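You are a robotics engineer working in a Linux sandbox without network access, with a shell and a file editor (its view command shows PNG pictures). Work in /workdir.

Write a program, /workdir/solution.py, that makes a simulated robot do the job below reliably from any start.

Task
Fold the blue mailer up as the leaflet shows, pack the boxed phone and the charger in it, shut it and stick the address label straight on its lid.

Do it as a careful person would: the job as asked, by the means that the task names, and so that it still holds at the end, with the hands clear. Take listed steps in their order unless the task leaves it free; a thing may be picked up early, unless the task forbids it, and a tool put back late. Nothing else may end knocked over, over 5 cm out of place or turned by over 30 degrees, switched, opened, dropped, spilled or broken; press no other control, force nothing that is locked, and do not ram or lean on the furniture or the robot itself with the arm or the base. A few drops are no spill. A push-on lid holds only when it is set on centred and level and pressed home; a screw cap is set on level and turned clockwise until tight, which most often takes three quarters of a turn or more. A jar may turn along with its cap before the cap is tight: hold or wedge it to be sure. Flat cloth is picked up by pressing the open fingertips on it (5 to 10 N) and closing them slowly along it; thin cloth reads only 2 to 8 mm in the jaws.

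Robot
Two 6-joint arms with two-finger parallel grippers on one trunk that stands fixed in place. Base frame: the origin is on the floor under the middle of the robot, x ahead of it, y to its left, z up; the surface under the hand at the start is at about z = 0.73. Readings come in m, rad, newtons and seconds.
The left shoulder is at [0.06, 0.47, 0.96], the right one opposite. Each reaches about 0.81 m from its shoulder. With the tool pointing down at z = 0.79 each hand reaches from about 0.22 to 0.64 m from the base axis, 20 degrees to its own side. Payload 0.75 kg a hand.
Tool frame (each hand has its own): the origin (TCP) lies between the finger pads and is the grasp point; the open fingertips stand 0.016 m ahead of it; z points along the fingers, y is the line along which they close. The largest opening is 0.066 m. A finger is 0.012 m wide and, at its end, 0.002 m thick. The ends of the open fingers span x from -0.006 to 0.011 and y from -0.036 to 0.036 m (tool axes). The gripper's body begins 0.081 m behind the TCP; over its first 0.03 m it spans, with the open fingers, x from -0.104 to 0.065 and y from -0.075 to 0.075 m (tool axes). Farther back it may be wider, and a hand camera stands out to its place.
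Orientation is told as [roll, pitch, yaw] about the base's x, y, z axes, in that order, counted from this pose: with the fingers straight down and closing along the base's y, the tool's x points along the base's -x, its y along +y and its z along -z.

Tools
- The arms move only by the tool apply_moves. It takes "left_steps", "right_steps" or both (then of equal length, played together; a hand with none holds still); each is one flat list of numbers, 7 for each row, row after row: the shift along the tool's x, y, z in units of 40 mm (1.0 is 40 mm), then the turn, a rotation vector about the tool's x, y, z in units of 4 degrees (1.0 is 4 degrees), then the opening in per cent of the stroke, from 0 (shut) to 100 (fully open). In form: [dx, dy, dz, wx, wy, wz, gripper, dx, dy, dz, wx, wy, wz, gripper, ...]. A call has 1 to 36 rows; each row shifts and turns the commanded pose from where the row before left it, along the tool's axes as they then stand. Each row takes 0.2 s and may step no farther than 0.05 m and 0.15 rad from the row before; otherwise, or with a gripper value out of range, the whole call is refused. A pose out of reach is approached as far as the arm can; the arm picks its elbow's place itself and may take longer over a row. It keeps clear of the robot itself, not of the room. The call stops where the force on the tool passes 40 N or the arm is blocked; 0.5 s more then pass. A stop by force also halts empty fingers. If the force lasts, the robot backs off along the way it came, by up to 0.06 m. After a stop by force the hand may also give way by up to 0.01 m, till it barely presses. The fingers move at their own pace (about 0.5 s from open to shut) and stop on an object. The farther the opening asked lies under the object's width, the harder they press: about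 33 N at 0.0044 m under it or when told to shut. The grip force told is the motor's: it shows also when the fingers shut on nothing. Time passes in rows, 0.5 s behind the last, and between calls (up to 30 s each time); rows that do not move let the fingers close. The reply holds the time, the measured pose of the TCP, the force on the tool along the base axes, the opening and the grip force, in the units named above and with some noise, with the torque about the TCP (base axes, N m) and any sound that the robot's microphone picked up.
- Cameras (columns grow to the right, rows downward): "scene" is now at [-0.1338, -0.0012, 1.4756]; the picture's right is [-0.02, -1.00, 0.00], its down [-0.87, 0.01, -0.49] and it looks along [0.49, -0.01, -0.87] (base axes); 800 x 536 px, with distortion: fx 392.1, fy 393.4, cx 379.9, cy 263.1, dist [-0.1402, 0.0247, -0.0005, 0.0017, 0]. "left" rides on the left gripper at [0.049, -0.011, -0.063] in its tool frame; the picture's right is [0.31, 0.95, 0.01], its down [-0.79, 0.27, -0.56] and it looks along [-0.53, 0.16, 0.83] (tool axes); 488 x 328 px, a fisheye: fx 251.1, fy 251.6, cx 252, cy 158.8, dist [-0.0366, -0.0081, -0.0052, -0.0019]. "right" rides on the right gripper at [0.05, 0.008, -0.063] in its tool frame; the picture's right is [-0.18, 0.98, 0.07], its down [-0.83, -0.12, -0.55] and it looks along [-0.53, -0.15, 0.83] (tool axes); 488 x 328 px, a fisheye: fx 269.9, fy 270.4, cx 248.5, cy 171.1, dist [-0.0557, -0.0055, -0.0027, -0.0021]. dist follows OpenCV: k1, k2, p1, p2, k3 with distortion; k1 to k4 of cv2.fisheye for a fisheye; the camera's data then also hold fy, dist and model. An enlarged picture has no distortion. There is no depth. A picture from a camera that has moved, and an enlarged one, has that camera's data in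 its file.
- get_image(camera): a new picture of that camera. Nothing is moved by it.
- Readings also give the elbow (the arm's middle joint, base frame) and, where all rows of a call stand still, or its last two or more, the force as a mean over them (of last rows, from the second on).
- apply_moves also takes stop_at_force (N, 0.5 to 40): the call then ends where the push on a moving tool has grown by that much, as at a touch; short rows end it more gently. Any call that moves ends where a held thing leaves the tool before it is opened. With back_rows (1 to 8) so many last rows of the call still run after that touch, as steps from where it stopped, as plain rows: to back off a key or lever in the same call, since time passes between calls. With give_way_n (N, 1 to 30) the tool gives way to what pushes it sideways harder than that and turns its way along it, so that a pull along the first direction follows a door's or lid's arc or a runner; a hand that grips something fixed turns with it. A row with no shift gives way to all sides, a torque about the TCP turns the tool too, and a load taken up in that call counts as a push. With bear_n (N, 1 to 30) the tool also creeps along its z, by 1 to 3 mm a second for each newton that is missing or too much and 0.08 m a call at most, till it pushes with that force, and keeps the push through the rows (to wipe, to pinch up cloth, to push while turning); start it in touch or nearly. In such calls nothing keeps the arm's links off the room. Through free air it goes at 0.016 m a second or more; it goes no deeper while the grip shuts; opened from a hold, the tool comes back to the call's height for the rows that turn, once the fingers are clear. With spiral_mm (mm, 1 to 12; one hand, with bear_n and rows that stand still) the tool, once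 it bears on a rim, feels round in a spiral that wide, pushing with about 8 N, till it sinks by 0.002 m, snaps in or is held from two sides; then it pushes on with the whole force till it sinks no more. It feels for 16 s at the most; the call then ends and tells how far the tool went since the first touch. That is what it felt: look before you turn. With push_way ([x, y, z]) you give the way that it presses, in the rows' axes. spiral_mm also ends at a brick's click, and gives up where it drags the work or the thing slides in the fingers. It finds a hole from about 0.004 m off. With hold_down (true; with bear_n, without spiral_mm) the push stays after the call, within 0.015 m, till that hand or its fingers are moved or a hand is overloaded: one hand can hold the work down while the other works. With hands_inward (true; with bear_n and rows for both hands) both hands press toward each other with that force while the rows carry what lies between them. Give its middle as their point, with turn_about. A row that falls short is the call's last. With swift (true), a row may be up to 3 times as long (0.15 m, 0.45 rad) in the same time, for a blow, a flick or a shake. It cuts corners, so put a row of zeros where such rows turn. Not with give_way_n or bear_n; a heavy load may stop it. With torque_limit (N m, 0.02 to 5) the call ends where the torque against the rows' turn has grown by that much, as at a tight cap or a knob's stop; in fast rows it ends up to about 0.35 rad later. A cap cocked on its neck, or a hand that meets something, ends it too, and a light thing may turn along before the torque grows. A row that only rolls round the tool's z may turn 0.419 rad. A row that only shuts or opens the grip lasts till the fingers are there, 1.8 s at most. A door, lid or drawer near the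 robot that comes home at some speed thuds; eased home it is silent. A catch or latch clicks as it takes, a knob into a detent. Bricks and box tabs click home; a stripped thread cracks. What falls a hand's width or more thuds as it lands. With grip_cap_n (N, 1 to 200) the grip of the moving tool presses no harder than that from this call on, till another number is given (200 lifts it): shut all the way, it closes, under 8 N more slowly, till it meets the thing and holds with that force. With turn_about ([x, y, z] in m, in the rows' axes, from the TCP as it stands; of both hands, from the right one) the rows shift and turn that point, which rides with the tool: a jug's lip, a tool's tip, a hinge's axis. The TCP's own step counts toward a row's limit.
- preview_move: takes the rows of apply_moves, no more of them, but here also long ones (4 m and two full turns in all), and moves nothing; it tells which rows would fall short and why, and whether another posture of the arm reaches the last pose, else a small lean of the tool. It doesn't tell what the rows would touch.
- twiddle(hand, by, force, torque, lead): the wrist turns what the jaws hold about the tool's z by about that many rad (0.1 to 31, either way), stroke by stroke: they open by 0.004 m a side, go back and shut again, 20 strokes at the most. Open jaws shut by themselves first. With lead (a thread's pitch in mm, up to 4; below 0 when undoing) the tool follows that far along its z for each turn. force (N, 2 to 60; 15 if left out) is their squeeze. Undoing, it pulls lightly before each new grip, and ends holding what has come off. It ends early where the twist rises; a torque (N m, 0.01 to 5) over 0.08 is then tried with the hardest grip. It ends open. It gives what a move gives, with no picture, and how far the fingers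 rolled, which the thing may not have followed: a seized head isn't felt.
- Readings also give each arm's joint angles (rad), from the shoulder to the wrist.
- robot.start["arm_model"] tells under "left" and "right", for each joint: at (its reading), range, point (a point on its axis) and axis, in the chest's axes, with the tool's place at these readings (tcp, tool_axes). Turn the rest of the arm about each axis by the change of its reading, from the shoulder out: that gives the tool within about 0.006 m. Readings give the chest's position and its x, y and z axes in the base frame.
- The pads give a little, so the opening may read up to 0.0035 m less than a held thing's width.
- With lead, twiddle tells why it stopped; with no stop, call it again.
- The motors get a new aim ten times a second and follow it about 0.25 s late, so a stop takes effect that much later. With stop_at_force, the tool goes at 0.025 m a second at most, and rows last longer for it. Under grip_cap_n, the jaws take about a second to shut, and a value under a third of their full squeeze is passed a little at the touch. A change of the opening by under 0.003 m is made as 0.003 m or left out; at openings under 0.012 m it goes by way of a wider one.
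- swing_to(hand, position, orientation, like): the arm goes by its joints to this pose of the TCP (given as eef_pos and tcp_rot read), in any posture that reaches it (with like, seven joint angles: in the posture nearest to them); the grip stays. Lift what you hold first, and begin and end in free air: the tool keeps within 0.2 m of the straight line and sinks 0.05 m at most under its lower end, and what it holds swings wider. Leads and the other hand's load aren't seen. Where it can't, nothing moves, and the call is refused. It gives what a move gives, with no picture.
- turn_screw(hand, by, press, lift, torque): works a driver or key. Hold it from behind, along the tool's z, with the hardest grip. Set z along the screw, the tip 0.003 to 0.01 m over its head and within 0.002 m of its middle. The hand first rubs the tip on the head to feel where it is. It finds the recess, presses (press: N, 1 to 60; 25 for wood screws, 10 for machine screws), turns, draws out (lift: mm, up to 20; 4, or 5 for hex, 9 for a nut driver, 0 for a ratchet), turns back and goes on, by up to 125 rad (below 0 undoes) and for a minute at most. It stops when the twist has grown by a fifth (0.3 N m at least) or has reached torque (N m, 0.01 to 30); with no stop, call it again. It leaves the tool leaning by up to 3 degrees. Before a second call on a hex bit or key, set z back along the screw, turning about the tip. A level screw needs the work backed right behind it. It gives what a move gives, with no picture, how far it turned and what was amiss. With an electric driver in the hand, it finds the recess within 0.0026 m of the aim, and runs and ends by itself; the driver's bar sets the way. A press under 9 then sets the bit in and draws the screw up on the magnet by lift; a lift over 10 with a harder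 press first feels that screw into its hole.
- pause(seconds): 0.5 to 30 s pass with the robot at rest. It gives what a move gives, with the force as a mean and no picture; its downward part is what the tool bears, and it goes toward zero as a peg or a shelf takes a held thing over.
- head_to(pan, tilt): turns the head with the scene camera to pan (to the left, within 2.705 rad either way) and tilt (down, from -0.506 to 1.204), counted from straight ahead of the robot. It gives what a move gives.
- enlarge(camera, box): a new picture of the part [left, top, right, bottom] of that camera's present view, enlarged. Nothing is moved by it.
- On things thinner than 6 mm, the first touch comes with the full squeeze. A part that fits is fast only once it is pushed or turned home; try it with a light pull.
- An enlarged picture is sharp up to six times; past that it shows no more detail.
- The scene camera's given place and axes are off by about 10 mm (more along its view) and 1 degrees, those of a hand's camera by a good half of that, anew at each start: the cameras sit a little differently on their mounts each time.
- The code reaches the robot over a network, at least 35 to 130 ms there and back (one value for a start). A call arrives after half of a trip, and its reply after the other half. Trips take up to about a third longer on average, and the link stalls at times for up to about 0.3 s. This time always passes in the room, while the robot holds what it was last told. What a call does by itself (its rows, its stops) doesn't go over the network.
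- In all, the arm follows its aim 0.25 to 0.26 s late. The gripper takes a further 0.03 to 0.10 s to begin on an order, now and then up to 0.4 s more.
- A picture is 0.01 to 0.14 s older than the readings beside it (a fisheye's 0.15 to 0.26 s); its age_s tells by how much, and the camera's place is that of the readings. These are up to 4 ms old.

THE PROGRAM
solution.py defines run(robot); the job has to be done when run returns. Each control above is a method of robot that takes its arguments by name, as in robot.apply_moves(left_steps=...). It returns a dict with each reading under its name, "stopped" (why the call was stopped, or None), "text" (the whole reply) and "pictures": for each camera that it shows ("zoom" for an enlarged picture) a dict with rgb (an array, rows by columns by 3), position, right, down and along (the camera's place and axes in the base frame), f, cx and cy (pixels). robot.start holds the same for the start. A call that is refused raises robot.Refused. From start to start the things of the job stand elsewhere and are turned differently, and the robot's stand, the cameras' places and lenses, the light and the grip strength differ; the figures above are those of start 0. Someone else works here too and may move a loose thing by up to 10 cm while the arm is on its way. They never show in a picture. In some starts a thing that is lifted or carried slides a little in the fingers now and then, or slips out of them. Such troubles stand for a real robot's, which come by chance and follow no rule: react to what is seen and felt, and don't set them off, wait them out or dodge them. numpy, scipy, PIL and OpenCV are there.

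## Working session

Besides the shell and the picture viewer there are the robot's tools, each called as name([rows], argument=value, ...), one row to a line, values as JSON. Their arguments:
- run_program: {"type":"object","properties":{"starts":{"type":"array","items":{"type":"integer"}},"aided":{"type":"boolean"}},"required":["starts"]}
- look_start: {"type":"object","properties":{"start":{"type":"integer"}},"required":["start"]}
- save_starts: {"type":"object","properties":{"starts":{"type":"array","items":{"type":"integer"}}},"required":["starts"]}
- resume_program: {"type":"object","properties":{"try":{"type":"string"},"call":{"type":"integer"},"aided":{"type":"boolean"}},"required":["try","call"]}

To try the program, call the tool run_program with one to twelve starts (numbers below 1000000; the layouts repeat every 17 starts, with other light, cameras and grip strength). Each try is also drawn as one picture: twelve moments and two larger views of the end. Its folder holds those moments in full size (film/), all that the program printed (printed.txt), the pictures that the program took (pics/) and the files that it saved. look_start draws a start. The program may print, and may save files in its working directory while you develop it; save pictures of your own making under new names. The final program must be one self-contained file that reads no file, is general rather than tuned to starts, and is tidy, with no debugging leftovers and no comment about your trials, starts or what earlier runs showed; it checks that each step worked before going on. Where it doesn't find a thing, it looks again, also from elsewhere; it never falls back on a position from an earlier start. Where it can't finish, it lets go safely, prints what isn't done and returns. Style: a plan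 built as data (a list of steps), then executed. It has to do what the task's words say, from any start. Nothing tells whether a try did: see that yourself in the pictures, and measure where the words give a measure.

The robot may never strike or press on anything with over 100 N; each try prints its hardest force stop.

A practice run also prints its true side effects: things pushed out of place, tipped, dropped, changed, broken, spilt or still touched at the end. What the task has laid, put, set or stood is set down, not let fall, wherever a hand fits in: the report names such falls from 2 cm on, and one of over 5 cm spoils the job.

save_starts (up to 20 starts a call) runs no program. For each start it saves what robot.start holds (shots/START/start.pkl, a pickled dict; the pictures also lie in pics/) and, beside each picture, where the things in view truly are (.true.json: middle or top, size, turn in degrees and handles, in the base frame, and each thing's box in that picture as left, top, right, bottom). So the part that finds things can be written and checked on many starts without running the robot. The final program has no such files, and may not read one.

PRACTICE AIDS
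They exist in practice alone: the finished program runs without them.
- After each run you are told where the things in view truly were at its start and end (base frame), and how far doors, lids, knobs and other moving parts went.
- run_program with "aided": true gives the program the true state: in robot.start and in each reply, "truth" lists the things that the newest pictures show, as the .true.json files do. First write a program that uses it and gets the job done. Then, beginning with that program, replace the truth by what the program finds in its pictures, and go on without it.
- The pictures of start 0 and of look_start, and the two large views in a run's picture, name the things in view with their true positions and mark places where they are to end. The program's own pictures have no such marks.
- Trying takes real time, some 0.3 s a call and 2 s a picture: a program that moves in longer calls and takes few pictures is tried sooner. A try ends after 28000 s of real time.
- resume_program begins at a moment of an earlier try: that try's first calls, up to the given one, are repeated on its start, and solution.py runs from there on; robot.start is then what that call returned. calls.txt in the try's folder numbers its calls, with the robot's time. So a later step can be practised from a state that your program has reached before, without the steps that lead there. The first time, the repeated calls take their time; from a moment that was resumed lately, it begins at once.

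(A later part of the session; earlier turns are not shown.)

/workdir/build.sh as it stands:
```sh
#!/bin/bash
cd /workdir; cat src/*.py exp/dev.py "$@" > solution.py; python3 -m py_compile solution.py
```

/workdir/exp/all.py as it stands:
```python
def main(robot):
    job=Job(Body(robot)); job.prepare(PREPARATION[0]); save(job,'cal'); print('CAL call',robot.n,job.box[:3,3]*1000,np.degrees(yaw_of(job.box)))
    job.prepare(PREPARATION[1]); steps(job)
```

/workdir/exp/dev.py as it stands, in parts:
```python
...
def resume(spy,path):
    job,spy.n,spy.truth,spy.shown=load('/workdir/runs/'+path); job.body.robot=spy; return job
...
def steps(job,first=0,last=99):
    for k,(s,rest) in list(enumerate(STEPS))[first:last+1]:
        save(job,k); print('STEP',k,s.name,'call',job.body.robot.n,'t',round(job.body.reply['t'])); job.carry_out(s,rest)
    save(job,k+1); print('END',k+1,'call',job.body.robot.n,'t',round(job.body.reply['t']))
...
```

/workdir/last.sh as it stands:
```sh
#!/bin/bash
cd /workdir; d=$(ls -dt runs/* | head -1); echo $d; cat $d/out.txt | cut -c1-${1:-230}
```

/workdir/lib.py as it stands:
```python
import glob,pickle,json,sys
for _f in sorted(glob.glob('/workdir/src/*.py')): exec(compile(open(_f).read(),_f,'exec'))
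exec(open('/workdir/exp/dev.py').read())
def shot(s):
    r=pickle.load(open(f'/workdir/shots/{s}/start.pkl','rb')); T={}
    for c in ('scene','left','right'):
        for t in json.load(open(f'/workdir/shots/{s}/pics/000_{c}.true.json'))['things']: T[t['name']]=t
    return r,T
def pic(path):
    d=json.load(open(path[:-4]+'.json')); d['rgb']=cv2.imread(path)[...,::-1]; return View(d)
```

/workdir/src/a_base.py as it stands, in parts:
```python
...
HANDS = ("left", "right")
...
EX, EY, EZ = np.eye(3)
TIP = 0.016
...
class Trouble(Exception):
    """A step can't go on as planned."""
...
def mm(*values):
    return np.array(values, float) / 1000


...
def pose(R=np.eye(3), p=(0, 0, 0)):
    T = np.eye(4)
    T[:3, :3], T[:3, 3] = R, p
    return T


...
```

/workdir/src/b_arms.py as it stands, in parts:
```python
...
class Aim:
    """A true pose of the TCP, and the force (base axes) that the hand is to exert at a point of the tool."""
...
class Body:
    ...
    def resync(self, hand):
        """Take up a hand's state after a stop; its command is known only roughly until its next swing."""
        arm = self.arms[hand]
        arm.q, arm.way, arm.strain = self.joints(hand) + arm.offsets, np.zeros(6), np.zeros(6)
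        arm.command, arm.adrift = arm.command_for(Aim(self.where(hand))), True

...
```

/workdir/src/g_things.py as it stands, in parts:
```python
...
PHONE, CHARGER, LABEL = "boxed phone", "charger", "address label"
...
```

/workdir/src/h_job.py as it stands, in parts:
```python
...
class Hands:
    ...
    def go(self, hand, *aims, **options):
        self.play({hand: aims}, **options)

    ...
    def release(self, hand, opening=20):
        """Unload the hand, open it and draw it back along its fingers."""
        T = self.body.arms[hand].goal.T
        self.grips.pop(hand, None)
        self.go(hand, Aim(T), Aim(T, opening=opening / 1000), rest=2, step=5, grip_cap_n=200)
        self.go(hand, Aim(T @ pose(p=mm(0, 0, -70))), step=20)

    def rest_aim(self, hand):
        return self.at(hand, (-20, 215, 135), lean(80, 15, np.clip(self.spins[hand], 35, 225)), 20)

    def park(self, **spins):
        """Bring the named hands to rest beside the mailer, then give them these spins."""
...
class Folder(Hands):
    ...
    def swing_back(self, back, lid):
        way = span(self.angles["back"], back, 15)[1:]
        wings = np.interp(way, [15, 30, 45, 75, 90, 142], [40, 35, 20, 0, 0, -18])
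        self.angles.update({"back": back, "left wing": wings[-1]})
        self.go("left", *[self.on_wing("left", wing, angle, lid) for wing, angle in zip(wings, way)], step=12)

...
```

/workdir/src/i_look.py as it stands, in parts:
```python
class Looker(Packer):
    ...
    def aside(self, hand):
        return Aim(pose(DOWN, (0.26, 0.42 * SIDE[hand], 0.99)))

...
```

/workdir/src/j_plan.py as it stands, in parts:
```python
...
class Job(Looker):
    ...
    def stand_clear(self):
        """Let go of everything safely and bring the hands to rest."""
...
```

```bash
cd /workdir && ./ed <<'EOF'
sub('j','''    def stand_clear(self):
        """Let go of everything safely and bring the hands to rest."""
        if self.box is None:
            return
        for hand in HANDS:
            if self.grips.get(hand) in (PHONE, CHARGER):
                self.set_down(hand)
        for hand in HANDS:
            if not np.allclose(self.body.arms[hand].goal.T, self.rest_aim(hand).T, atol=0.03):
                self.release(hand, min(66, 1000 * self.body.reply[hand + "_grip_width"] + 14))
        self.park(**self.spins)

    def set_down(self, hand):
        T = self.body.arms[hand].goal.T
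        try:
            self.go(hand, Aim(pose(p=(self.box[2, 3] + TIP + 0.004 - T[2, 3]) * EZ) @ T), step=5, stop_at_force=12)
        except Trouble:
            self.body.resync(hand)
''','''    def stand_clear(self):
        """Let go of everything safely and bring the hands to rest."""
        if self.box is None:
            return
        for _ in range(4):
            with suppress(Trouble):
                for hand in HANDS:
                    self.withdraw(hand)
                return self.park(**self.spins)
        raise Trouble("the hands can't be brought to rest")

    def withdraw(self, hand):
        T, width = self.body.arms[hand].goal.T, 1000 * self.body.reply[hand + "_grip_width"]
        if self.grips.get(hand) in (PHONE, CHARGER) and width > 30:
            self.grips.pop(hand)
            self.go(hand, Aim(pose(p=(self.box[2, 3] + TIP + 0.004 - T[2, 3]) * EZ) @ T), step=5, stop_at_force=12)
        if not any(np.allclose(T, aim.T, atol=0.03) for aim in (self.rest_aim(hand), self.aside(hand))):
            self.release(hand, min(66, width + 14))
''')
EOF
cat > exp/r.py <<'EOF'
SHOW={'crease_front'}; FOCUS[:]=[0,0,60,230]
def main(robot):
    job=resume(robot,'074_start7/ck_2.pkl'); steps(job,2,4)
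EOF
./build.sh exp/truth.py exp/r.py
```

```text
(no output)
```

resume_program(try="074_start7", call=106, aided=true)

```text
start 7: the program ran to its end; ended at 427 s after 58 calls; force stops 0; side effects: none; picture: runs/075_start7/film.png
truly, at the start (base frame, m): blue mailer middle [0.326, -0.028, 0.729], turned -94.0 degrees; boxed phone middle [0.386, 0.406, 0.736], turned -134.0 degrees; blue mailer inside top [0.33, -0.028, 0.73], turned -94.0 degrees; charger middle [0.543, 0.123, 0.736], turned 65.0 degrees; address label middle [0.442, -0.308, 0.803], turned -83.0 degrees; blue mailer left inner wall middle [0.338, 0.16, 0.729], turned to -0.0 degrees (shut 90.0, open 0.0); blue mailer left wall top middle [0.336, 0.128, 0.729], turned to -0.0 degrees (shut 90.0, open 0.0); blue mailer right outer wall middle [0.319, -0.15, 0.729], turned to -0.0 degrees (shut 90.0, open 0.0); blue mailer left outer wall middle [0.334, 0.095, 0.729], turned to -0.0 degrees (shut 90.0, open 0.0); blue mailer right wall top middle [0.317, -0.183, 0.729], turned to -0.0 degrees (shut 90.0, open 0.0); blue mailer right back ear middle [0.399, -0.145, 0.729], turned to 0.0 degrees (shut 90.0, open 0.0); blue mailer right front ear middle [0.24, -0.135, 0.729], turned to -0.0 degrees (shut 90.0, open 0.0); blue mailer left front ear middle [0.254, 0.09, 0.729], turned to -0.0 degrees (shut 90.0, open 0.0); blue mailer right inner wall middle [0.315, -0.215, 0.729], turned to -0.0 degrees (shut 90.0, open 0.0); blue mailer back wall middle [0.407, -0.033, 0.729], turned to -0.0 degrees (shut 90.0, open 0.0); blue mailer left back ear middle [0.413, 0.08, 0.729], turned to 0.0 degrees (shut 90.0, open 0.0)
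truly, at the end (base frame, m): blue mailer middle [0.381, 0.057, 0.729], turned -91.0 degrees; boxed phone middle [0.525, 0.396, 0.736], turned -144.0 degrees; blue mailer inside top [0.385, 0.057, 0.73], turned -91.0 degrees; charger middle [0.549, 0.243, 0.736], turned 66.0 degrees; address label middle [0.442, -0.308, 0.803], turned -83.0 degrees; blue mailer right lid wing middle [0.441, -0.048, 0.837], turned to 0.0 degrees (shut 90.0, open 0.0); blue mailer left lid wing middle [0.445, 0.159, 0.837], turned to 2.1 degrees (shut 90.0, open 0.0); blue mailer right inner wall middle [0.376, -0.131, 0.729], turned to -0.0 degrees (shut 90.0, open 0.0); blue mailer left inner wall middle [0.385, 0.245, 0.73], turned to -0.0 degrees (shut 90.0, open 0.0); blue mailer left front ear middle [0.329, 0.171, 0.757], turned to -0.4 degrees (shut 90.0, open 0.0); blue mailer left wall top middle [0.385, 0.213, 0.73], turned to 0.2 degrees (shut 90.0, open 0.0); blue mailer right wall top middle [0.377, -0.099, 0.729], turned to 0.2 degrees (shut 90.0, open 0.0); blue mailer right front ear middle [0.323, -0.054, 0.757], turned to -0.4 degrees (shut 90.0, open 0.0); blue mailer right back ear middle [0.434, -0.057, 0.757], turned to -1.2 degrees (shut 90.0, open 0.0); blue mailer left outer wall middle [0.384, 0.18, 0.729], turned to 0.6 degrees (shut 90.0, open 0.0); blue mailer left back ear middle [0.439, 0.168, 0.757], turned to -1.2 degrees (shut 90.0, open 0.0)
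truly, parts that move: blue mailer left inner wall turns from 90 (shut) to 0 (open) degrees: -0 at the start, -0 to -0 on the way, -0 at the end; blue mailer left wall top turns from 90 (shut) to 0 (open) degrees: -0 at the start, -0 to 0.2 on the way, 0.2 at the end; blue mailer right outer wall turns from 90 (shut) to 0 (open) degrees: -0 at the start, -0 to 2.9 on the way, 0 at the end; blue mailer left outer wall turns from 90 (shut) to 0 (open) degrees: -0 at the start, -0 to 0.8 on the way, 0.6 at the end; blue mailer right wall top turns from 90 (shut) to 0 (open) degrees: -0 at the start, -0 to 0.2 on the way, 0.2 at the end; blue mailer right back ear turns from 90 (shut) to 0 (open) degrees: 0 at the start, -1.2 to 0.1 on the way, -1.2 at the end; blue mailer right front ear turns from 90 (shut) to 0 (open) degrees: -0 at the start, -12.1 to 0.2 on the way, -0.4 at the end; blue mailer left front ear turns from 90 (shut) to 0 (open) degrees: -0 at the start, -12.1 to 1.2 on the way, -0.4 at the end
```

```bash
cd /workdir && ./last.sh 170 | grep -v "park |$"; d=$(ls -dt runs/* | head -1); ls $d/pics | grep png | tr '\n' ' '
```

```text
runs/075_start7
STEP 2 crease the front wall call 106 t 222
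#108 drag L[19 124 8] e[-1 1 -1] F[1 0 2] g0.0 R[19 -123 9] e[-1 0 0] F[0 1 2] g0.0 |
#109 drag L[19 124 2] e[-1 1 0] F[-1 0 19] g0.0 R[19 -124 1] e[-1 -1 -1] F[0 0 15] g0.0 |
#110 carry L[82 202 2] e[4 3 0] F[5 1 7] g0.0 R[81 -48 1] e[-2 -2 -1] F[-1 -2 14] g0.0 | B52 L2 box(372 53 729 y0 t0)
#111 drag L[20 123 80] e[0 0 0] F[0 0 -3] g0.0 R[19 -122 81] e[-1 1 1] F[-1 -1 -4] g0.0 |
#113 SEE t242 m0.000 box(369 59 y0.6) err(-3 7 -0.0) B51/52 lw11/4 | 
#115 hold_down R[-74 -26 9] e[0 -1 0] F[-1 -3 2] g0.0 |
#116 bear R[-75 -28 0] e[-1 -3 -4] F[1 0 19] g0.0 |
#117 bear R[-75 -28 0] e[-1 -3 -2] F[0 -2 20] g0.0 |
#119 pinch_wing L[115 162 109] e[0 2 -2] F[-4 1 3] g44.4 |
#120 pinch_wing L[127 108 99] e[0 1 -2] F[-4 1 4] g44.4 |
#121 pinch_wing L[124 108 102] e[0 -1 -1] F[4 -2 -4] g1.8 | B50 lw16
#123 crease_front L[35 110 189] e[-1 0 -6] F[5 -1 -7] g1.8 | F39 B48 L-2 lw-0 ro3 box(360 53 762 y1 t39)
#125 crease_front L[102 110 133] e[-1 0 -3] F[-3 1 2] g1.8 | F13 L1 lw7 box(370 53 740 y1 t13)
#126 let_go R[-73 -58 71] e[0 -1 -1] F[3 5 -3] g0.0 | ro1 box(373 52 741 y2 t12)
#128 crease_front L[125 110 100] e[2 1 -1] F[-4 2 4] g1.8 | B53 lw14 box(376 53 731 y2 t2)
#129 release L[124 110 99] e[1 1 -2] F[-2 0 2] g39.8 | lw4 box(376 53 729 y2 t0)
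#130 release L[109 177 112] e[0 0 -1] F[4 0 -4] g39.8 |
#133 SEE t298 m0.000 box(373 60 y1.9) err(-3 7 0.0) F14/14 lw10/4 | 
STEP 3 fold the front wall up call 133 t 299
#135 hold_down R[36 -12 9] e[1 0 0] F[-5 -5 1] g0.0 | box(376 53 731 y2 t3)
#136 bear R[35 -14 2] e[0 -2 -2] F[1 -1 22] g0.0 | B48 box(375 53 729 y2 t0)
#137 bear R[35 -14 2] e[0 -2 0] F[-2 -5 25] g0.0 |
#138 fold_front L[-115 42 24] e[0 0 -2] F[1 -1 2] g65.0 |
#139 fold_front L[-115 43 1] e[-2 1 -2] F[-3 3 2] g65.0 |
#140 fold_front L[-15 44 30] e[3 2 1] F[-8 6 12] g30.6 | F139 lfe-7 rfe-7 box(381 55 729 y0 t0)
#142 fold_front L[-64 42 43] e[1 0 0] F[-1 1 -3] g29.9 | F84 lfe-0 rfe-0
#143 let_go L[-49 74 101] e[0 0 -2] F[2 -4 -3] g29.9 |
#144 let_go R[35 -49 71] e[0 0 0] F[5 5 -3] g0.0 |
#146 SEE t347 m0.000 box(378 62 y0.2) err(-3 7 -0.0) F84/84 L-4/2 | 
STEP 4 fold the back wall up call 146 t 347
#148 hold_down R[-22 -55 9] e[0 0 0] F[0 0 2] g0.0 |
#149 bear R[-23 -58 0] e[-1 -3 -4] F[1 -2 27] g0.0 |
#151 pinch_wing L[119 160 106] e[-1 1 -3] F[-2 0 2] g42.8 |
#152 pinch_wing L[133 109 94] e[0 1 -2] F[-4 1 2] g42.8 |
#153 pinch_wing L[129 108 98] e[0 -1 -1] F[4 -3 -6] g1.8 | L-1 lw19
#154 swing_back L[60 109 125] e[0 -1 0] F[4 -2 -3] g1.8 | B81 L8 lw-0
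#155 let_go R[-31 -88 84] e[0 -1 0] F[3 6 -3] g0.0 |
#157 swing_back L[-48 109 74] e[4 0 3] F[3 1 -1] g1.9 | B139 L17 lbe-4 lw-16 box(384 57 729 y0 t0)
#159 swing_back L[59 110 126] e[1 0 0] F[-4 0 5] g1.8 | B84 L5 lbe-1 lw2 box(381 57 730 y-1 t1)
#160 release L[58 110 121] e[0 0 -3] F[-4 1 3] g39.8 | B82
#161 release L[57 179 124] e[0 -1 0] F[3 -1 -3] g39.8 | ph(524 395 736 y-143 t0)
#164 SEE t426 m0.001 box(378 64 y-1.4) err(-3 7 -0.3) B85/82 L0/5 lw-0/2 | 
END 5 call 164 t 426
133_zoom.png 141_zoom.png 153_zoom.png 155_zoom.png 159_zoom.png 165_zoom.png 180_zoom.png 201_zoom.png 
```

```bash
cd /workdir && ./ed <<'EOF'
sub('h','''    def release(self, hand, opening=20):''','''    def release(self, hand, opening=20, up=0):''')
sub('h','''        self.go(hand, Aim(T @ pose(p=mm(0, 0, -70))), step=20)''','''        self.go(hand, Aim(pose(p=mm(0, 0, up)) @ T @ pose(p=mm(0, 0, -70))), step=20)''')
sub('h','''        self.swing_back(86, 2)
        self.release("left", 40)''','''        self.swing_back(86, 2)
        self.release("left", 40, 25)''')
EOF
./build.sh exp/truth.py exp/all.py; rm -rf old/src_076; cp -r src old/src_076; (OMP_NUM_THREADS=1 python3 dry.py 5 10 > /tmp/d0.txt 2>&1 & OMP_NUM_THREADS=1 python3 dry.py 9 11 > /tmp/d9.txt 2>&1; wait); cat /tmp/d0.txt /tmp/d9.txt | grep -v "^ pose.*| $\|WARN\|cpu" | cut -c1-150
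```

```text
START 5 [0.294, 0.073, 0.732] -33.0
 slide charger 275 333 -> 291 429
  bear<slide:85 l charger 2(lf1)
 pose crease the front wall 356 111 -4 | label6 feed11 plat7 Lq5:6
 pose crease the right side  356 20 -14 | label14 feed7 Rq5:13
 pose fold the tuck flap 360 126 1 | back7 feed10 Rq5:10
START 10 [0.269, 0.019, 0.732] -7.0
 slide charger 249 373 -> 329 421
  bear<slide:85 l charger 2(lf1)
 slide boxed phone 464 291 -> 512 402
  bear<slide:85 l boxed phone 3(lf1)
 pose crease the front wall 365 115 -1 | feed1 plat13 Lq5:6 Rq2:6
  fold_ear<fold_back_ear:361 r address label 4(rd405)
 pose crease the right side  369 66 -7 | label1 feed1
 pose fold the tuck flap 356 124 1 | back11 feed12 Rq5:9
START 9 [0.308, 0.054, 0.722] 1.0
 slide charger 469 295 -> 485 361
  bear<slide:85 l charger 3(lf1)
 slide boxed phone 595 256 -> 595 292
  bear<slide:85 l boxed phone 4(lf2)
 pose crease the front wall 365 61 -2 | plat13
 pose fold the tuck flap 350 -30 0 | plat12
START 11 [0.313, 0.065, 0.732] -12.0
 slide charger 279 327 -> 296 392
  bear<slide:85 l charger 2(lf1)
 slide boxed phone 541 259 -> 541 370
  bear<slide:85 l boxed phone 3(lf1)
 pose crease the front wall 365 101 0 | feed12 plat12 Lq5:10 Rq2:12
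 pose crease the right side  350 95 -10 | feed6 Lq5:10 Rq5:13
 pose fold the tuck flap 356 91 0 | feed11 Rq5:8
```

run_program(starts=[0,2,7,8,10,13,20,21,22,26,29,31], aided=true)

```text
start 0: the program ran to its end; ended at 1076 s after 376 calls; force stops 0; side effects: post box flap is still touched; picture: runs/076_start0/film.png
truly, at the start (base frame, m): blue mailer middle [0.317, -0.063, 0.732], turned -87.0 degrees; boxed phone middle [0.469, 0.3, 0.739], turned -59.0 degrees; blue mailer inside top [0.321, -0.062, 0.733], turned -87.0 degrees; charger middle [0.259, 0.244, 0.738], turned 174.0 degrees; address label middle [0.404, -0.347, 0.805], turned -83.0 degrees; blue mailer right back ear middle [0.403, -0.17, 0.732], turned to 0.0 degrees (shut 90.0, open 0.0); blue mailer right outer wall middle [0.324, -0.185, 0.732], turned to -0.0 degrees (shut 90.0, open 0.0); blue mailer right wall top middle [0.326, -0.218, 0.732], turned to -0.0 degrees (shut 90.0, open 0.0); blue mailer right inner wall middle [0.328, -0.25, 0.732], turned to -0.0 degrees (shut 90.0, open 0.0); blue mailer right lid wing middle [0.484, -0.157, 0.732], turned to 0.0 degrees (shut 90.0, open 0.0); blue mailer back wall middle [0.398, -0.058, 0.732], turned to -0.0 degrees (shut 90.0, open 0.0); label feeder middle [0.449, -0.342, 0.768], turned -83.0 degrees; blue mailer left inner wall middle [0.306, 0.125, 0.732], turned to -0.0 degrees (shut 90.0, open 0.0); blue mailer right front ear middle [0.244, -0.18, 0.732], turned to -0.0 degrees (shut 90.0, open 0.0); blue mailer lid middle [0.477, -0.053, 0.732], turned to -0.0 degrees (shut 90.0, open 0.0); blue mailer left wall top middle [0.308, 0.093, 0.732], turned to -0.0 degrees (shut 90.0, open 0.0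)
truly, at the end (base frame, m): blue mailer middle [0.337, 0.06, 0.732], turned -89.0 degrees; boxed phone middle [0.339, 0.058, 0.742], turned -90.0 degrees; blue mailer inside top [0.341, 0.06, 0.733], turned -89.0 degrees; charger middle [0.341, 0.053, 0.758], turned 90.0 degrees; address label middle [0.404, -0.347, 0.805], turned -83.0 degrees; blue mailer tuck flap middle [0.378, 0.06, 0.895], turned to 85.8 degrees (shut 90.0, open 0.0); blue mailer left lid wing middle [0.395, 0.164, 0.84], turned to -2.7 degrees (shut 90.0, open 0.0); blue mailer lid middle [0.395, 0.061, 0.84], turned to -10.7 degrees (shut 90.0, open 0.0); blue mailer left wall top middle [0.336, 0.15, 0.791], turned to 90.4 degrees (shut 90.0, open 0.0); blue mailer left inner wall middle [0.336, 0.146, 0.762], turned to 88.9 degrees (shut 90.0, open 0.0); blue mailer left back ear middle [0.364, 0.15, 0.759], turned to 89.5 degrees (shut 90.0, open 0.0); blue mailer left outer wall middle [0.336, 0.153, 0.761], turned to 89.5 degrees (shut 90.0, open 0.0); blue mailer left front ear middle [0.306, 0.15, 0.76], turned to 89.4 degrees (shut 90.0, open 0.0); blue mailer right lid wing middle [0.393, -0.043, 0.841], turned to 8.6 degrees (shut 90.0, open 0.0); blue mailer back wall middle [0.387, 0.06, 0.761], turned to 91.3 degrees (shut 90.0, open 0.0); blue mailer front wall middle [0.285, 0.059, 0.761], turned to 89.5 degrees (shut 90.0, open 0.0)
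truly, parts that move: blue mailer right back ear turns from 90 (shut) to 0 (open) degrees: 0 at the start, -1.3 to 167.3 on the way, 89.5 at the end; blue mailer right outer wall turns from 90 (shut) to 0 (open) degrees: -0 at the start, -0.1 to 90.4 on the way, 89.5 at the end; blue mailer right wall top turns from 90 (shut) to 0 (open) degrees: -0 at the start, -0 to 94.4 on the way, 92.2 at the end; blue mailer right inner wall turns from 90 (shut) to 0 (open) degrees: -0 at the start, -0 to 110.8 on the way, 87.1 at the end; blue mailer right lid wing turns from 90 (shut) to 0 (open) degrees: 0 at the start, -0.9 to 24.4 on the way, 8.6 at the end; blue mailer back wall turns from 90 (shut) to 0 (open) degrees: -0 at the start, -0 to 108.8 on the way, 91.3 at the end; blue mailer left inner wall turns from 90 (shut) to 0 (open) degrees: -0 at the start, -0 to 110.4 on the way, 88.9 at the end; blue mailer right front ear turns from 90 (shut) to 0 (open) degrees: -0 at the start, -14.3 to 170.4 on the way, 89.5 at the end

start 2: the program ran to its end; ended at 1245 s after 454 calls; force stops 1, the hardest at 41 N; side effects: none; picture: runs/076_start2/film.png
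truly, at the start (base frame, m): blue mailer middle [0.351, -0.075, 0.733], turned -105.0 degrees; boxed phone middle [0.492, 0.336, 0.74], turned -8.0 degrees; blue mailer inside top [0.354, -0.076, 0.735], turned -105.0 degrees; charger middle [0.286, 0.322, 0.741], turned -132.0 degrees; address label middle [0.458, -0.342, 0.807], turned -114.0 degrees; blue mailer right outer wall middle [0.318, -0.194, 0.733], turned to -0.0 degrees (shut 90.0, open 0.0); blue mailer front wall middle [0.273, -0.054, 0.733], turned to 0.0 degrees (shut 90.0, open 0.0); blue mailer right front ear middle [0.244, -0.163, 0.733], turned to -0.0 degrees (shut 90.0, open 0.0); blue mailer back wall middle [0.429, -0.096, 0.733], turned to -0.0 degrees (shut 90.0, open 0.0); blue mailer right back ear middle [0.398, -0.204, 0.733], turned to 0.0 degrees (shut 90.0, open 0.0); blue mailer right wall top middle [0.31, -0.225, 0.733], turned to -0.0 degrees (shut 90.0, open 0.0); blue mailer right inner wall middle [0.301, -0.256, 0.733], turned to -0.0 degrees (shut 90.0, open 0.0); blue mailer left inner wall middle [0.4, 0.106, 0.733], turned to -0.0 degrees (shut 90.0, open 0.0); blue mailer right lid wing middle [0.478, -0.217, 0.733], turned to 0.0 degrees (shut 90.0, open 0.0); blue mailer lid middle [0.505, -0.117, 0.733], turned to -0.0 degrees (shut 90.0, open 0.0); blue mailer left outer wall middle [0.383, 0.044, 0.733], turned to -0.0 degrees (shut 90.0, open 0.0)
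truly, at the end (base frame, m): blue mailer middle [0.369, 0.048, 0.733], turned -93.0 degrees; charger middle [0.369, 0.042, 0.761], turned 87.0 degrees; address label middle [0.366, 0.029, 0.792], turned -93.0 degrees; blue mailer right wall top middle [0.365, -0.042, 0.792], turned to 92.4 degrees (shut 90.0, open 0.0); blue mailer left wall top middle [0.374, 0.138, 0.792], turned to 91.7 degrees (shut 90.0, open 0.0); blue mailer right outer wall middle [0.365, -0.045, 0.763], turned to 89.5 degrees (shut 90.0, open 0.0); blue mailer left outer wall middle [0.374, 0.141, 0.763], turned to 89.5 degrees (shut 90.0, open 0.0); blue mailer right front ear middle [0.336, -0.041, 0.762], turned to 89.5 degrees (shut 90.0, open 0.0); blue mailer right lid wing middle [0.366, -0.034, 0.769], turned to 89.4 degrees (shut 90.0, open 0.0); blue mailer right inner wall middle [0.365, -0.038, 0.763], turned to 86.9 degrees (shut 90.0, open 0.0); blue mailer left front ear middle [0.345, 0.139, 0.762], turned to 89.4 degrees (shut 90.0, open 0.0); blue mailer left inner wall middle [0.374, 0.134, 0.763], turned to 87.6 degrees (shut 90.0, open 0.0); blue mailer left lid wing middle [0.375, 0.128, 0.769], turned to 93.6 degrees (shut 90.0, open 0.0); blue mailer lid middle [0.37, 0.048, 0.79], turned to 91.5 degrees (shut 90.0, open 0.0); blue mailer front wall middle [0.318, 0.051, 0.763], turned to 89.3 degrees (shut 90.0, open 0.0); blue mailer tuck flap middle [0.321, 0.05, 0.762], turned to 88.1 degrees (shut 90.0, open 0.0)
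truly, parts that move: blue mailer right outer wall turns from 90 (shut) to 0 (open) degrees: -0 at the start, -0.1 to 90.5 on the way, 89.5 at the end; blue mailer front wall turns from 90 (shut) to 0 (open) degrees: 0 at the start, 0 to 143.9 on the way, 89.3 at the end; blue mailer right front ear turns from 90 (shut) to 0 (open) degrees: -0 at the start, -21.3 to 171 on the way, 89.5 at the end; blue mailer back wall turns from 90 (shut) to 0 (open) degrees: -0 at the start, -0.1 to 108.6 on the way, 91.2 at the end; blue mailer right back ear turns from 90 (shut) to 0 (open) degrees: 0 at the start, -1.3 to 170.8 on the way, 89.7 at the end; blue mailer right wall top turns from 90 (shut) to 0 (open) degrees: -0 at the start, -0 to 95.1 on the way, 92.4 at the end; blue mailer right inner wall turns from 90 (shut) to 0 (open) degrees: -0 at the start, -0 to 110.9 on the way, 86.9 at the end; blue mailer left inner wall turns from 90 (shut) to 0 (open) degrees: -0 at the start, -0 to 110.3 on the way, 87.6 at the end

start 7: the program ran to its end; ended at 1251 s after 450 calls; force stops 0; side effects: none; picture: runs/076_start7/film.png
truly, at the start (base frame, m): blue mailer middle [0.326, -0.028, 0.729], turned -94.0 degrees; boxed phone middle [0.386, 0.406, 0.736], turned -134.0 degrees; blue mailer inside top [0.33, -0.028, 0.73], turned -94.0 degrees; charger middle [0.543, 0.123, 0.736], turned 65.0 degrees; address label middle [0.442, -0.308, 0.803], turned -83.0 degrees; blue mailer left inner wall middle [0.338, 0.16, 0.729], turned to -0.0 degrees (shut 90.0, open 0.0); blue mailer left wall top middle [0.336, 0.128, 0.729], turned to -0.0 degrees (shut 90.0, open 0.0); blue mailer right outer wall middle [0.319, -0.15, 0.729],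 turned to -0.0 degrees (shut 90.0, open 0.0); blue mailer left outer wall middle [0.334, 0.095, 0.729], turned to -0.0 degrees (shut 90.0, open 0.0); blue mailer right wall top middle [0.317, -0.183, 0.729], turned to -0.0 degrees (shut 90.0, open 0.0); blue mailer right back ear middle [0.399, -0.145, 0.729], turned to 0.0 degrees (shut 90.0, open 0.0); blue mailer right front ear middle [0.24, -0.135, 0.729], turned to -0.0 degrees (shut 90.0, open 0.0); blue mailer left front ear middle [0.254, 0.09, 0.729], turned to -0.0 degrees (shut 90.0, open 0.0); blue mailer right inner wall middle [0.315, -0.215, 0.729], turned to -0.0 degrees (shut 90.0, open 0.0); blue mailer back wall middle [0.407, -0.033, 0.729], turned to -0.0 degrees (shut 90.0, open 0.0); blue mailer left back ear middle [0.413, 0.08, 0.729], turned to 0.0 degrees (shut 90.0, open 0.0)
truly, at the end (base frame, m): blue mailer middle [0.366, 0.079, 0.729], turned -93.0 degrees; blue mailer inside top [0.37, 0.079, 0.73], turned -93.0 degrees; charger middle [0.361, 0.067, 0.756], turned 88.0 degrees; address label middle [0.36, 0.057, 0.787], turned -90.0 degrees; blue mailer left wall top middle [0.37, 0.169, 0.788], turned to 90.0 degrees (shut 90.0, open 0.0); blue mailer right wall top middle [0.361, -0.011, 0.788], turned to 92.8 degrees (shut 90.0, open 0.0); blue mailer left outer wall middle [0.37, 0.173, 0.759], turned to 89.5 degrees (shut 90.0, open 0.0); blue mailer left front ear middle [0.34, 0.171, 0.757], turned to 89.4 degrees (shut 90.0, open 0.0); blue mailer right outer wall middle [0.361, -0.014, 0.759], turned to 89.5 degrees (shut 90.0, open 0.0); blue mailer left inner wall middle [0.37, 0.166, 0.759], turned to 89.3 degrees (shut 90.0, open 0.0); blue mailer left lid wing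 middle [0.371, 0.161, 0.764], turned to 90.1 degrees (shut 90.0, open 0.0); blue mailer right front ear middle [0.332, -0.009, 0.757], turned to 89.4 degrees (shut 90.0, open 0.0); blue mailer right inner wall middle [0.362, -0.007, 0.759], turned to 86.5 degrees (shut 90.0, open 0.0); blue mailer right lid wing middle [0.363, -0.002, 0.764], turned to 92.2 degrees (shut 90.0, open 0.0); blue mailer lid middle [0.366, 0.079, 0.786], turned to 91.5 degrees (shut 90.0, open 0.0); label feeder middle [0.486, -0.302, 0.765], turned -83.0 degrees
truly, parts that move: blue mailer left inner wall turns from 90 (shut) to 0 (open) degrees: -0 at the start, -0 to 110.2 on the way, 89.3 at the end; blue mailer left wall top turns from 90 (shut) to 0 (open) degrees: -0 at the start, -0 to 99.3 on the way, 90 at the end; blue mailer right outer wall turns from 90 (shut) to 0 (open) degrees: -0 at the start, -0.1 to 90.5 on the way, 89.5 at the end; blue mailer left outer wall turns from 90 (shut) to 0 (open) degrees: -0 at the start, -0.2 to 90.5 on the way, 89.5 at the end; blue mailer right wall top turns from 90 (shut) to 0 (open) degrees: -0 at the start, -0 to 94.5 on the way, 92.8 at the end; blue mailer right back ear turns from 90 (shut) to 0 (open) degrees: 0 at the start, -1.3 to 164 on the way, 89.5 at the end; blue mailer right front ear turns from 90 (shut) to 0 (open) degrees: -0 at the start, -13.6 to 162.2 on the way, 89.4 at the end; blue mailer left front ear turns from 90 (shut) to 0 (open) degrees: -0 at the start, -13.6 to 171 on the way, 89.4 at the end

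start 8: the program ran to its end; ended at 1207 s after 443 calls; force stops 0; side effects: none; picture: runs/076_start8/film.png
truly, at the start (base frame, m): blue mailer middle [0.338, 0.002, 0.728], turned -83.0 degrees; boxed phone middle [0.522, 0.42, 0.735], turned -39.0 degrees; blue mailer inside top [0.342, 0.002, 0.73], turned -83.0 degrees; charger middle [0.52, 0.267, 0.736], turned -76.0 degrees; address label middle [0.505, -0.302, 0.802], turned -90.0 degrees; blue mailer left inner wall middle [0.315, 0.188, 0.728], turned to -0.0 degrees (shut 90.0, open 0.0); blue mailer left wall top middle [0.319, 0.156, 0.728], turned to -0.0 degrees (shut 90.0, open 0.0); blue mailer left outer wall middle [0.323, 0.124, 0.728], turned to -0.0 degrees (shut 90.0, open 0.0); blue mailer left back ear middle [0.403, 0.123, 0.728], turned to 0.0 degrees (shut 90.0, open 0.0); blue mailer left lid wing middle [0.484, 0.124, 0.728], turned to 0.0 degrees (shut 90.0, open 0.0); blue mailer left front ear middle [0.245, 0.103, 0.728], turned to -0.0 degrees (shut 90.0, open 0.0); blue mailer back wall middle [0.418, 0.012, 0.728], turned to -0.0 degrees (shut 90.0, open 0.0); blue mailer right front ear middle [0.273, -0.12, 0.728], turned to -0.0 degrees (shut 90.0, open 0.0); blue mailer front wall middle [0.258, -0.008, 0.728], turned to 0.0 degrees (shut 90.0, open 0.0); blue mailer right outer wall middle [0.353, -0.12, 0.728], turned to -0.0 degrees (shut 90.0, open 0.0); blue mailer lid middle [0.497, 0.021, 0.728], turned to -0.0 degrees (shut 90.0, open 0.0)
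truly, at the end (base frame, m): blue mailer middle [0.361, 0.065, 0.728], turned -93.0 degrees; charger middle [0.36, 0.064, 0.756], turned -93.0 degrees; address label middle [0.355, 0.043, 0.787], turned -93.0 degrees; blue mailer left wall top middle [0.366, 0.155, 0.787], turned to 89.7 degrees (shut 90.0, open 0.0); blue mailer right wall top middle [0.356, -0.025, 0.788], turned to 87.2 degrees (shut 90.0, open 0.0); blue mailer left outer wall middle [0.367, 0.158, 0.758], turned to 89.5 degrees (shut 90.0, open 0.0); blue mailer left front ear middle [0.337, 0.157, 0.757], turned to 89.4 degrees (shut 90.0, open 0.0); blue mailer left lid wing middle [0.367, 0.147, 0.764], turned to 89.0 degrees (shut 90.0, open 0.0); blue mailer left inner wall middle [0.366, 0.151, 0.759], turned to 89.6 degrees (shut 90.0, open 0.0); blue mailer right outer wall middle [0.356, -0.028, 0.758], turned to 89.6 degrees (shut 90.0, open 0.0); blue mailer right front ear middle [0.327, -0.023, 0.757], turned to 90.0 degrees (shut 90.0, open 0.0); blue mailer right inner wall middle [0.356, -0.021, 0.759], turned to 92.1 degrees (shut 90.0, open 0.0); blue mailer right lid wing middle [0.357, -0.017, 0.764], turned to 89.0 degrees (shut 90.0, open 0.0); blue mailer lid middle [0.362, 0.065, 0.785], turned to 91.5 degrees (shut 90.0, open 0.0); blue mailer front wall middle [0.309, 0.068, 0.758], turned to 89.3 degrees (shut 90.0, open 0.0); blue mailer tuck flap middle [0.312, 0.068, 0.757], turned to 88.1 degrees (shut 90.0, open 0.0)
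truly, parts that move: blue mailer left inner wall turns from 90 (shut) to 0 (open) degrees: -0 at the start, -0 to 110.5 on the way, 89.6 at the end; blue mailer left wall top turns from 90 (shut) to 0 (open) degrees: -0 at the start, -0 to 99.7 on the way, 89.7 at the end; blue mailer left outer wall turns from 90 (shut) to 0 (open) degrees: -0 at the start, -0.5 to 90.4 on the way, 89.5 at the end; blue mailer left back ear turns from 90 (shut) to 0 (open) degrees: 0 at the start, -6.7 to 164.2 on the way, 89.5 at the end; blue mailer left lid wing turns from 90 (shut) to 0 (open) degrees: 0 at the start, -16.4 to 154.2 on the way, 89 at the end; blue mailer left front ear turns from 90 (shut) to 0 (open) degrees: -0 at the start, -8.4 to 163.7 on the way, 89.4 at the end; blue mailer back wall turns from 90 (shut) to 0 (open) degrees: -0 at the start, -0 to 109 on the way, 91.2 at the end; blue mailer right front ear turns from 90 (shut) to 0 (open) degrees: -0 at the start, -8.4 to 171.6 on the way, 90 at the end

start 10: the program ran to its end; ended at 1270 s after 463 calls; force stops 0; side effects: none; picture: runs/076_start10/film.png
truly, at the start (base frame, m): blue mailer middle [0.269, 0.019, 0.732], turned -97.0 degrees; boxed phone middle [0.466, 0.292, 0.739], turned -149.0 degrees; blue mailer inside top [0.273, 0.019, 0.733], turned -97.0 degrees; charger middle [0.249, 0.375, 0.739], turned 146.0 degrees; address label middle [0.399, -0.221, 0.806], turned -109.0 degrees; blue mailer left inner wall middle [0.293, 0.206, 0.732], turned to -0.0 degrees (shut 90.0, open 0.0); blue mailer left wall top middle [0.289, 0.174, 0.732], turned to -0.0 degrees (shut 90.0, open 0.0); blue mailer right outer wall middle [0.253, -0.103, 0.732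], turned to -0.0 degrees (shut 90.0, open 0.0); blue mailer right back ear middle [0.334, -0.102, 0.732], turned to 0.0 degrees (shut 90.0, open 0.0); blue mailer back wall middle [0.349, 0.009, 0.732], turned to -0.0 degrees (shut 90.0, open 0.0); blue mailer left outer wall middle [0.284, 0.141, 0.732], turned to -0.0 degrees (shut 90.0, open 0.0); blue mailer left back ear middle [0.362, 0.121, 0.732], turned to 0.0 degrees (shut 90.0, open 0.0); blue mailer right wall top middle [0.249, -0.135, 0.732], turned to -0.0 degrees (shut 90.0, open 0.0); blue mailer right front ear middle [0.176, -0.082, 0.732], turned to -0.0 degrees (shut 90.0, open 0.0); blue mailer front wall middle [0.189, 0.03, 0.732], turned to -0.0 degrees (shut 90.0, open 0.0); blue mailer right inner wall middle [0.245, -0.167, 0.732], turned to -0.0 degrees (shut 90.0, open 0.0)
truly, at the end (base frame, m): blue mailer middle [0.364, 0.118, 0.732], turned -92.0 degrees; charger middle [0.36, 0.102, 0.759], turned 89.0 degrees; address label middle [0.362, 0.099, 0.79], turned -90.0 degrees; blue mailer right wall top middle [0.361, 0.028, 0.791], turned to 92.7 degrees (shut 90.0, open 0.0); blue mailer left wall top middle [0.367, 0.208, 0.791], turned to 88.8 degrees (shut 90.0, open 0.0); blue mailer right outer wall middle [0.361, 0.024, 0.762], turned to 89.6 degrees (shut 90.0, open 0.0); blue mailer left outer wall middle [0.367, 0.211, 0.762], turned to 89.5 degrees (shut 90.0, open 0.0); blue mailer right front ear middle [0.332, 0.029, 0.76], turned to 89.7 degrees (shut 90.0, open 0.0); blue mailer left front ear middle [0.338, 0.209, 0.76], turned to 89.4 degrees (shut 90.0, open 0.0); blue mailer right inner wall middle [0.361, 0.032, 0.762], turned to 86.5 degrees (shut 90.0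, open 0.0); blue mailer right lid wing middle [0.363, 0.036, 0.767], turned to 90.8 degrees (shut 90.0, open 0.0); blue mailer left inner wall middle [0.367, 0.204, 0.762], turned to 90.5 degrees (shut 90.0, open 0.0); blue mailer left lid wing middle [0.368, 0.2, 0.767], turned to 90.0 degrees (shut 90.0, open 0.0); label feeder middle [0.442, -0.236, 0.768], turned -109.0 degrees; grey lead middle [0.309, 0.511, 0.732]; blue mailer lid middle [0.365, 0.118, 0.789], turned to 91.5 degrees (shut 90.0, open 0.0)
truly, parts that move: blue mailer left inner wall turns from 90 (shut) to 0 (open) degrees: -0 at the start, -0 to 110.2 on the way, 90.5 at the end; blue mailer left wall top turns from 90 (shut) to 0 (open) degrees: -0 at the start, -0 to 99.3 on the way, 88.8 at the end; blue mailer right outer wall turns from 90 (shut) to 0 (open) degrees: -0 at the start, -0 to 90.4 on the way, 89.6 at the end; blue mailer right back ear turns from 90 (shut) to 0 (open) degrees: 0 at the start, -1.1 to 163.1 on the way, 89.6 at the end; blue mailer back wall turns from 90 (shut) to 0 (open) degrees: -0 at the start, -0 to 139.4 on the way, 91.1 at the end; blue mailer left outer wall turns from 90 (shut) to 0 (open) degrees: -0 at the start, -0.5 to 90.5 on the way, 89.5 at the end; blue mailer left back ear turns from 90 (shut) to 0 (open) degrees: 0 at the start, -6.7 to 168 on the way, 89.5 at the end; blue mailer right wall top turns from 90 (shut) to 0 (open) degrees: -0 at the start, -0 to 95.7 on the way, 92.7 at the end

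start 13: the program ran to its end; ended at 1242 s after 447 calls; force stops 0; side effects: none; picture: runs/076_start13/film.png
truly, at the start (base frame, m): blue mailer middle [0.332, -0.087, 0.721], turned -96.0 degrees; boxed phone middle [0.537, 0.073, 0.728], turned 178.0 degrees; blue mailer inside top [0.336, -0.087, 0.723], turned -96.0 degrees; charger middle [0.268, 0.262, 0.729], turned -77.0 degrees; address label middle [0.458, -0.444, 0.795], turned -106.0 degrees; blue mailer left inner wall middle [0.352, 0.1, 0.721], turned to -0.0 degrees (shut 90.0, open 0.0); blue mailer left wall top middle [0.348, 0.068, 0.721], turned to -0.0 degrees (shut 90.0, open 0.0); blue mailer left back ear middle [0.423, 0.017, 0.721], turned to 0.0 degrees (shut 90.0, open 0.0); blue mailer left outer wall middle [0.345, 0.036, 0.721], turned to -0.0 degrees (shut 90.0, open 0.0); blue mailer left lid wing middle [0.503, -0.001, 0.721], turned to 0.0 degrees (shut 90.0, open 0.0); blue mailer left front ear middle [0.265, 0.033, 0.721], turned to -0.0 degrees (shut 90.0, open 0.0); blue mailer right back ear middle [0.4, -0.207, 0.721], turned to 0.0 degrees (shut 90.0, open 0.0); blue mailer right inner wall middle [0.313, -0.274, 0.721], turned to -0.0 degrees (shut 90.0, open 0.0); blue mailer right wall top middle [0.316, -0.242, 0.721], turned to -0.0 degrees (shut 90.0, open 0.0); blue mailer right outer wall middle [0.32, -0.209, 0.721], turned to -0.0 degrees (shut 90.0, open 0.0); blue mailer back wall middle [0.413, -0.095, 0.721], turned to -0.0 degrees (shut 90.0, open 0.0)
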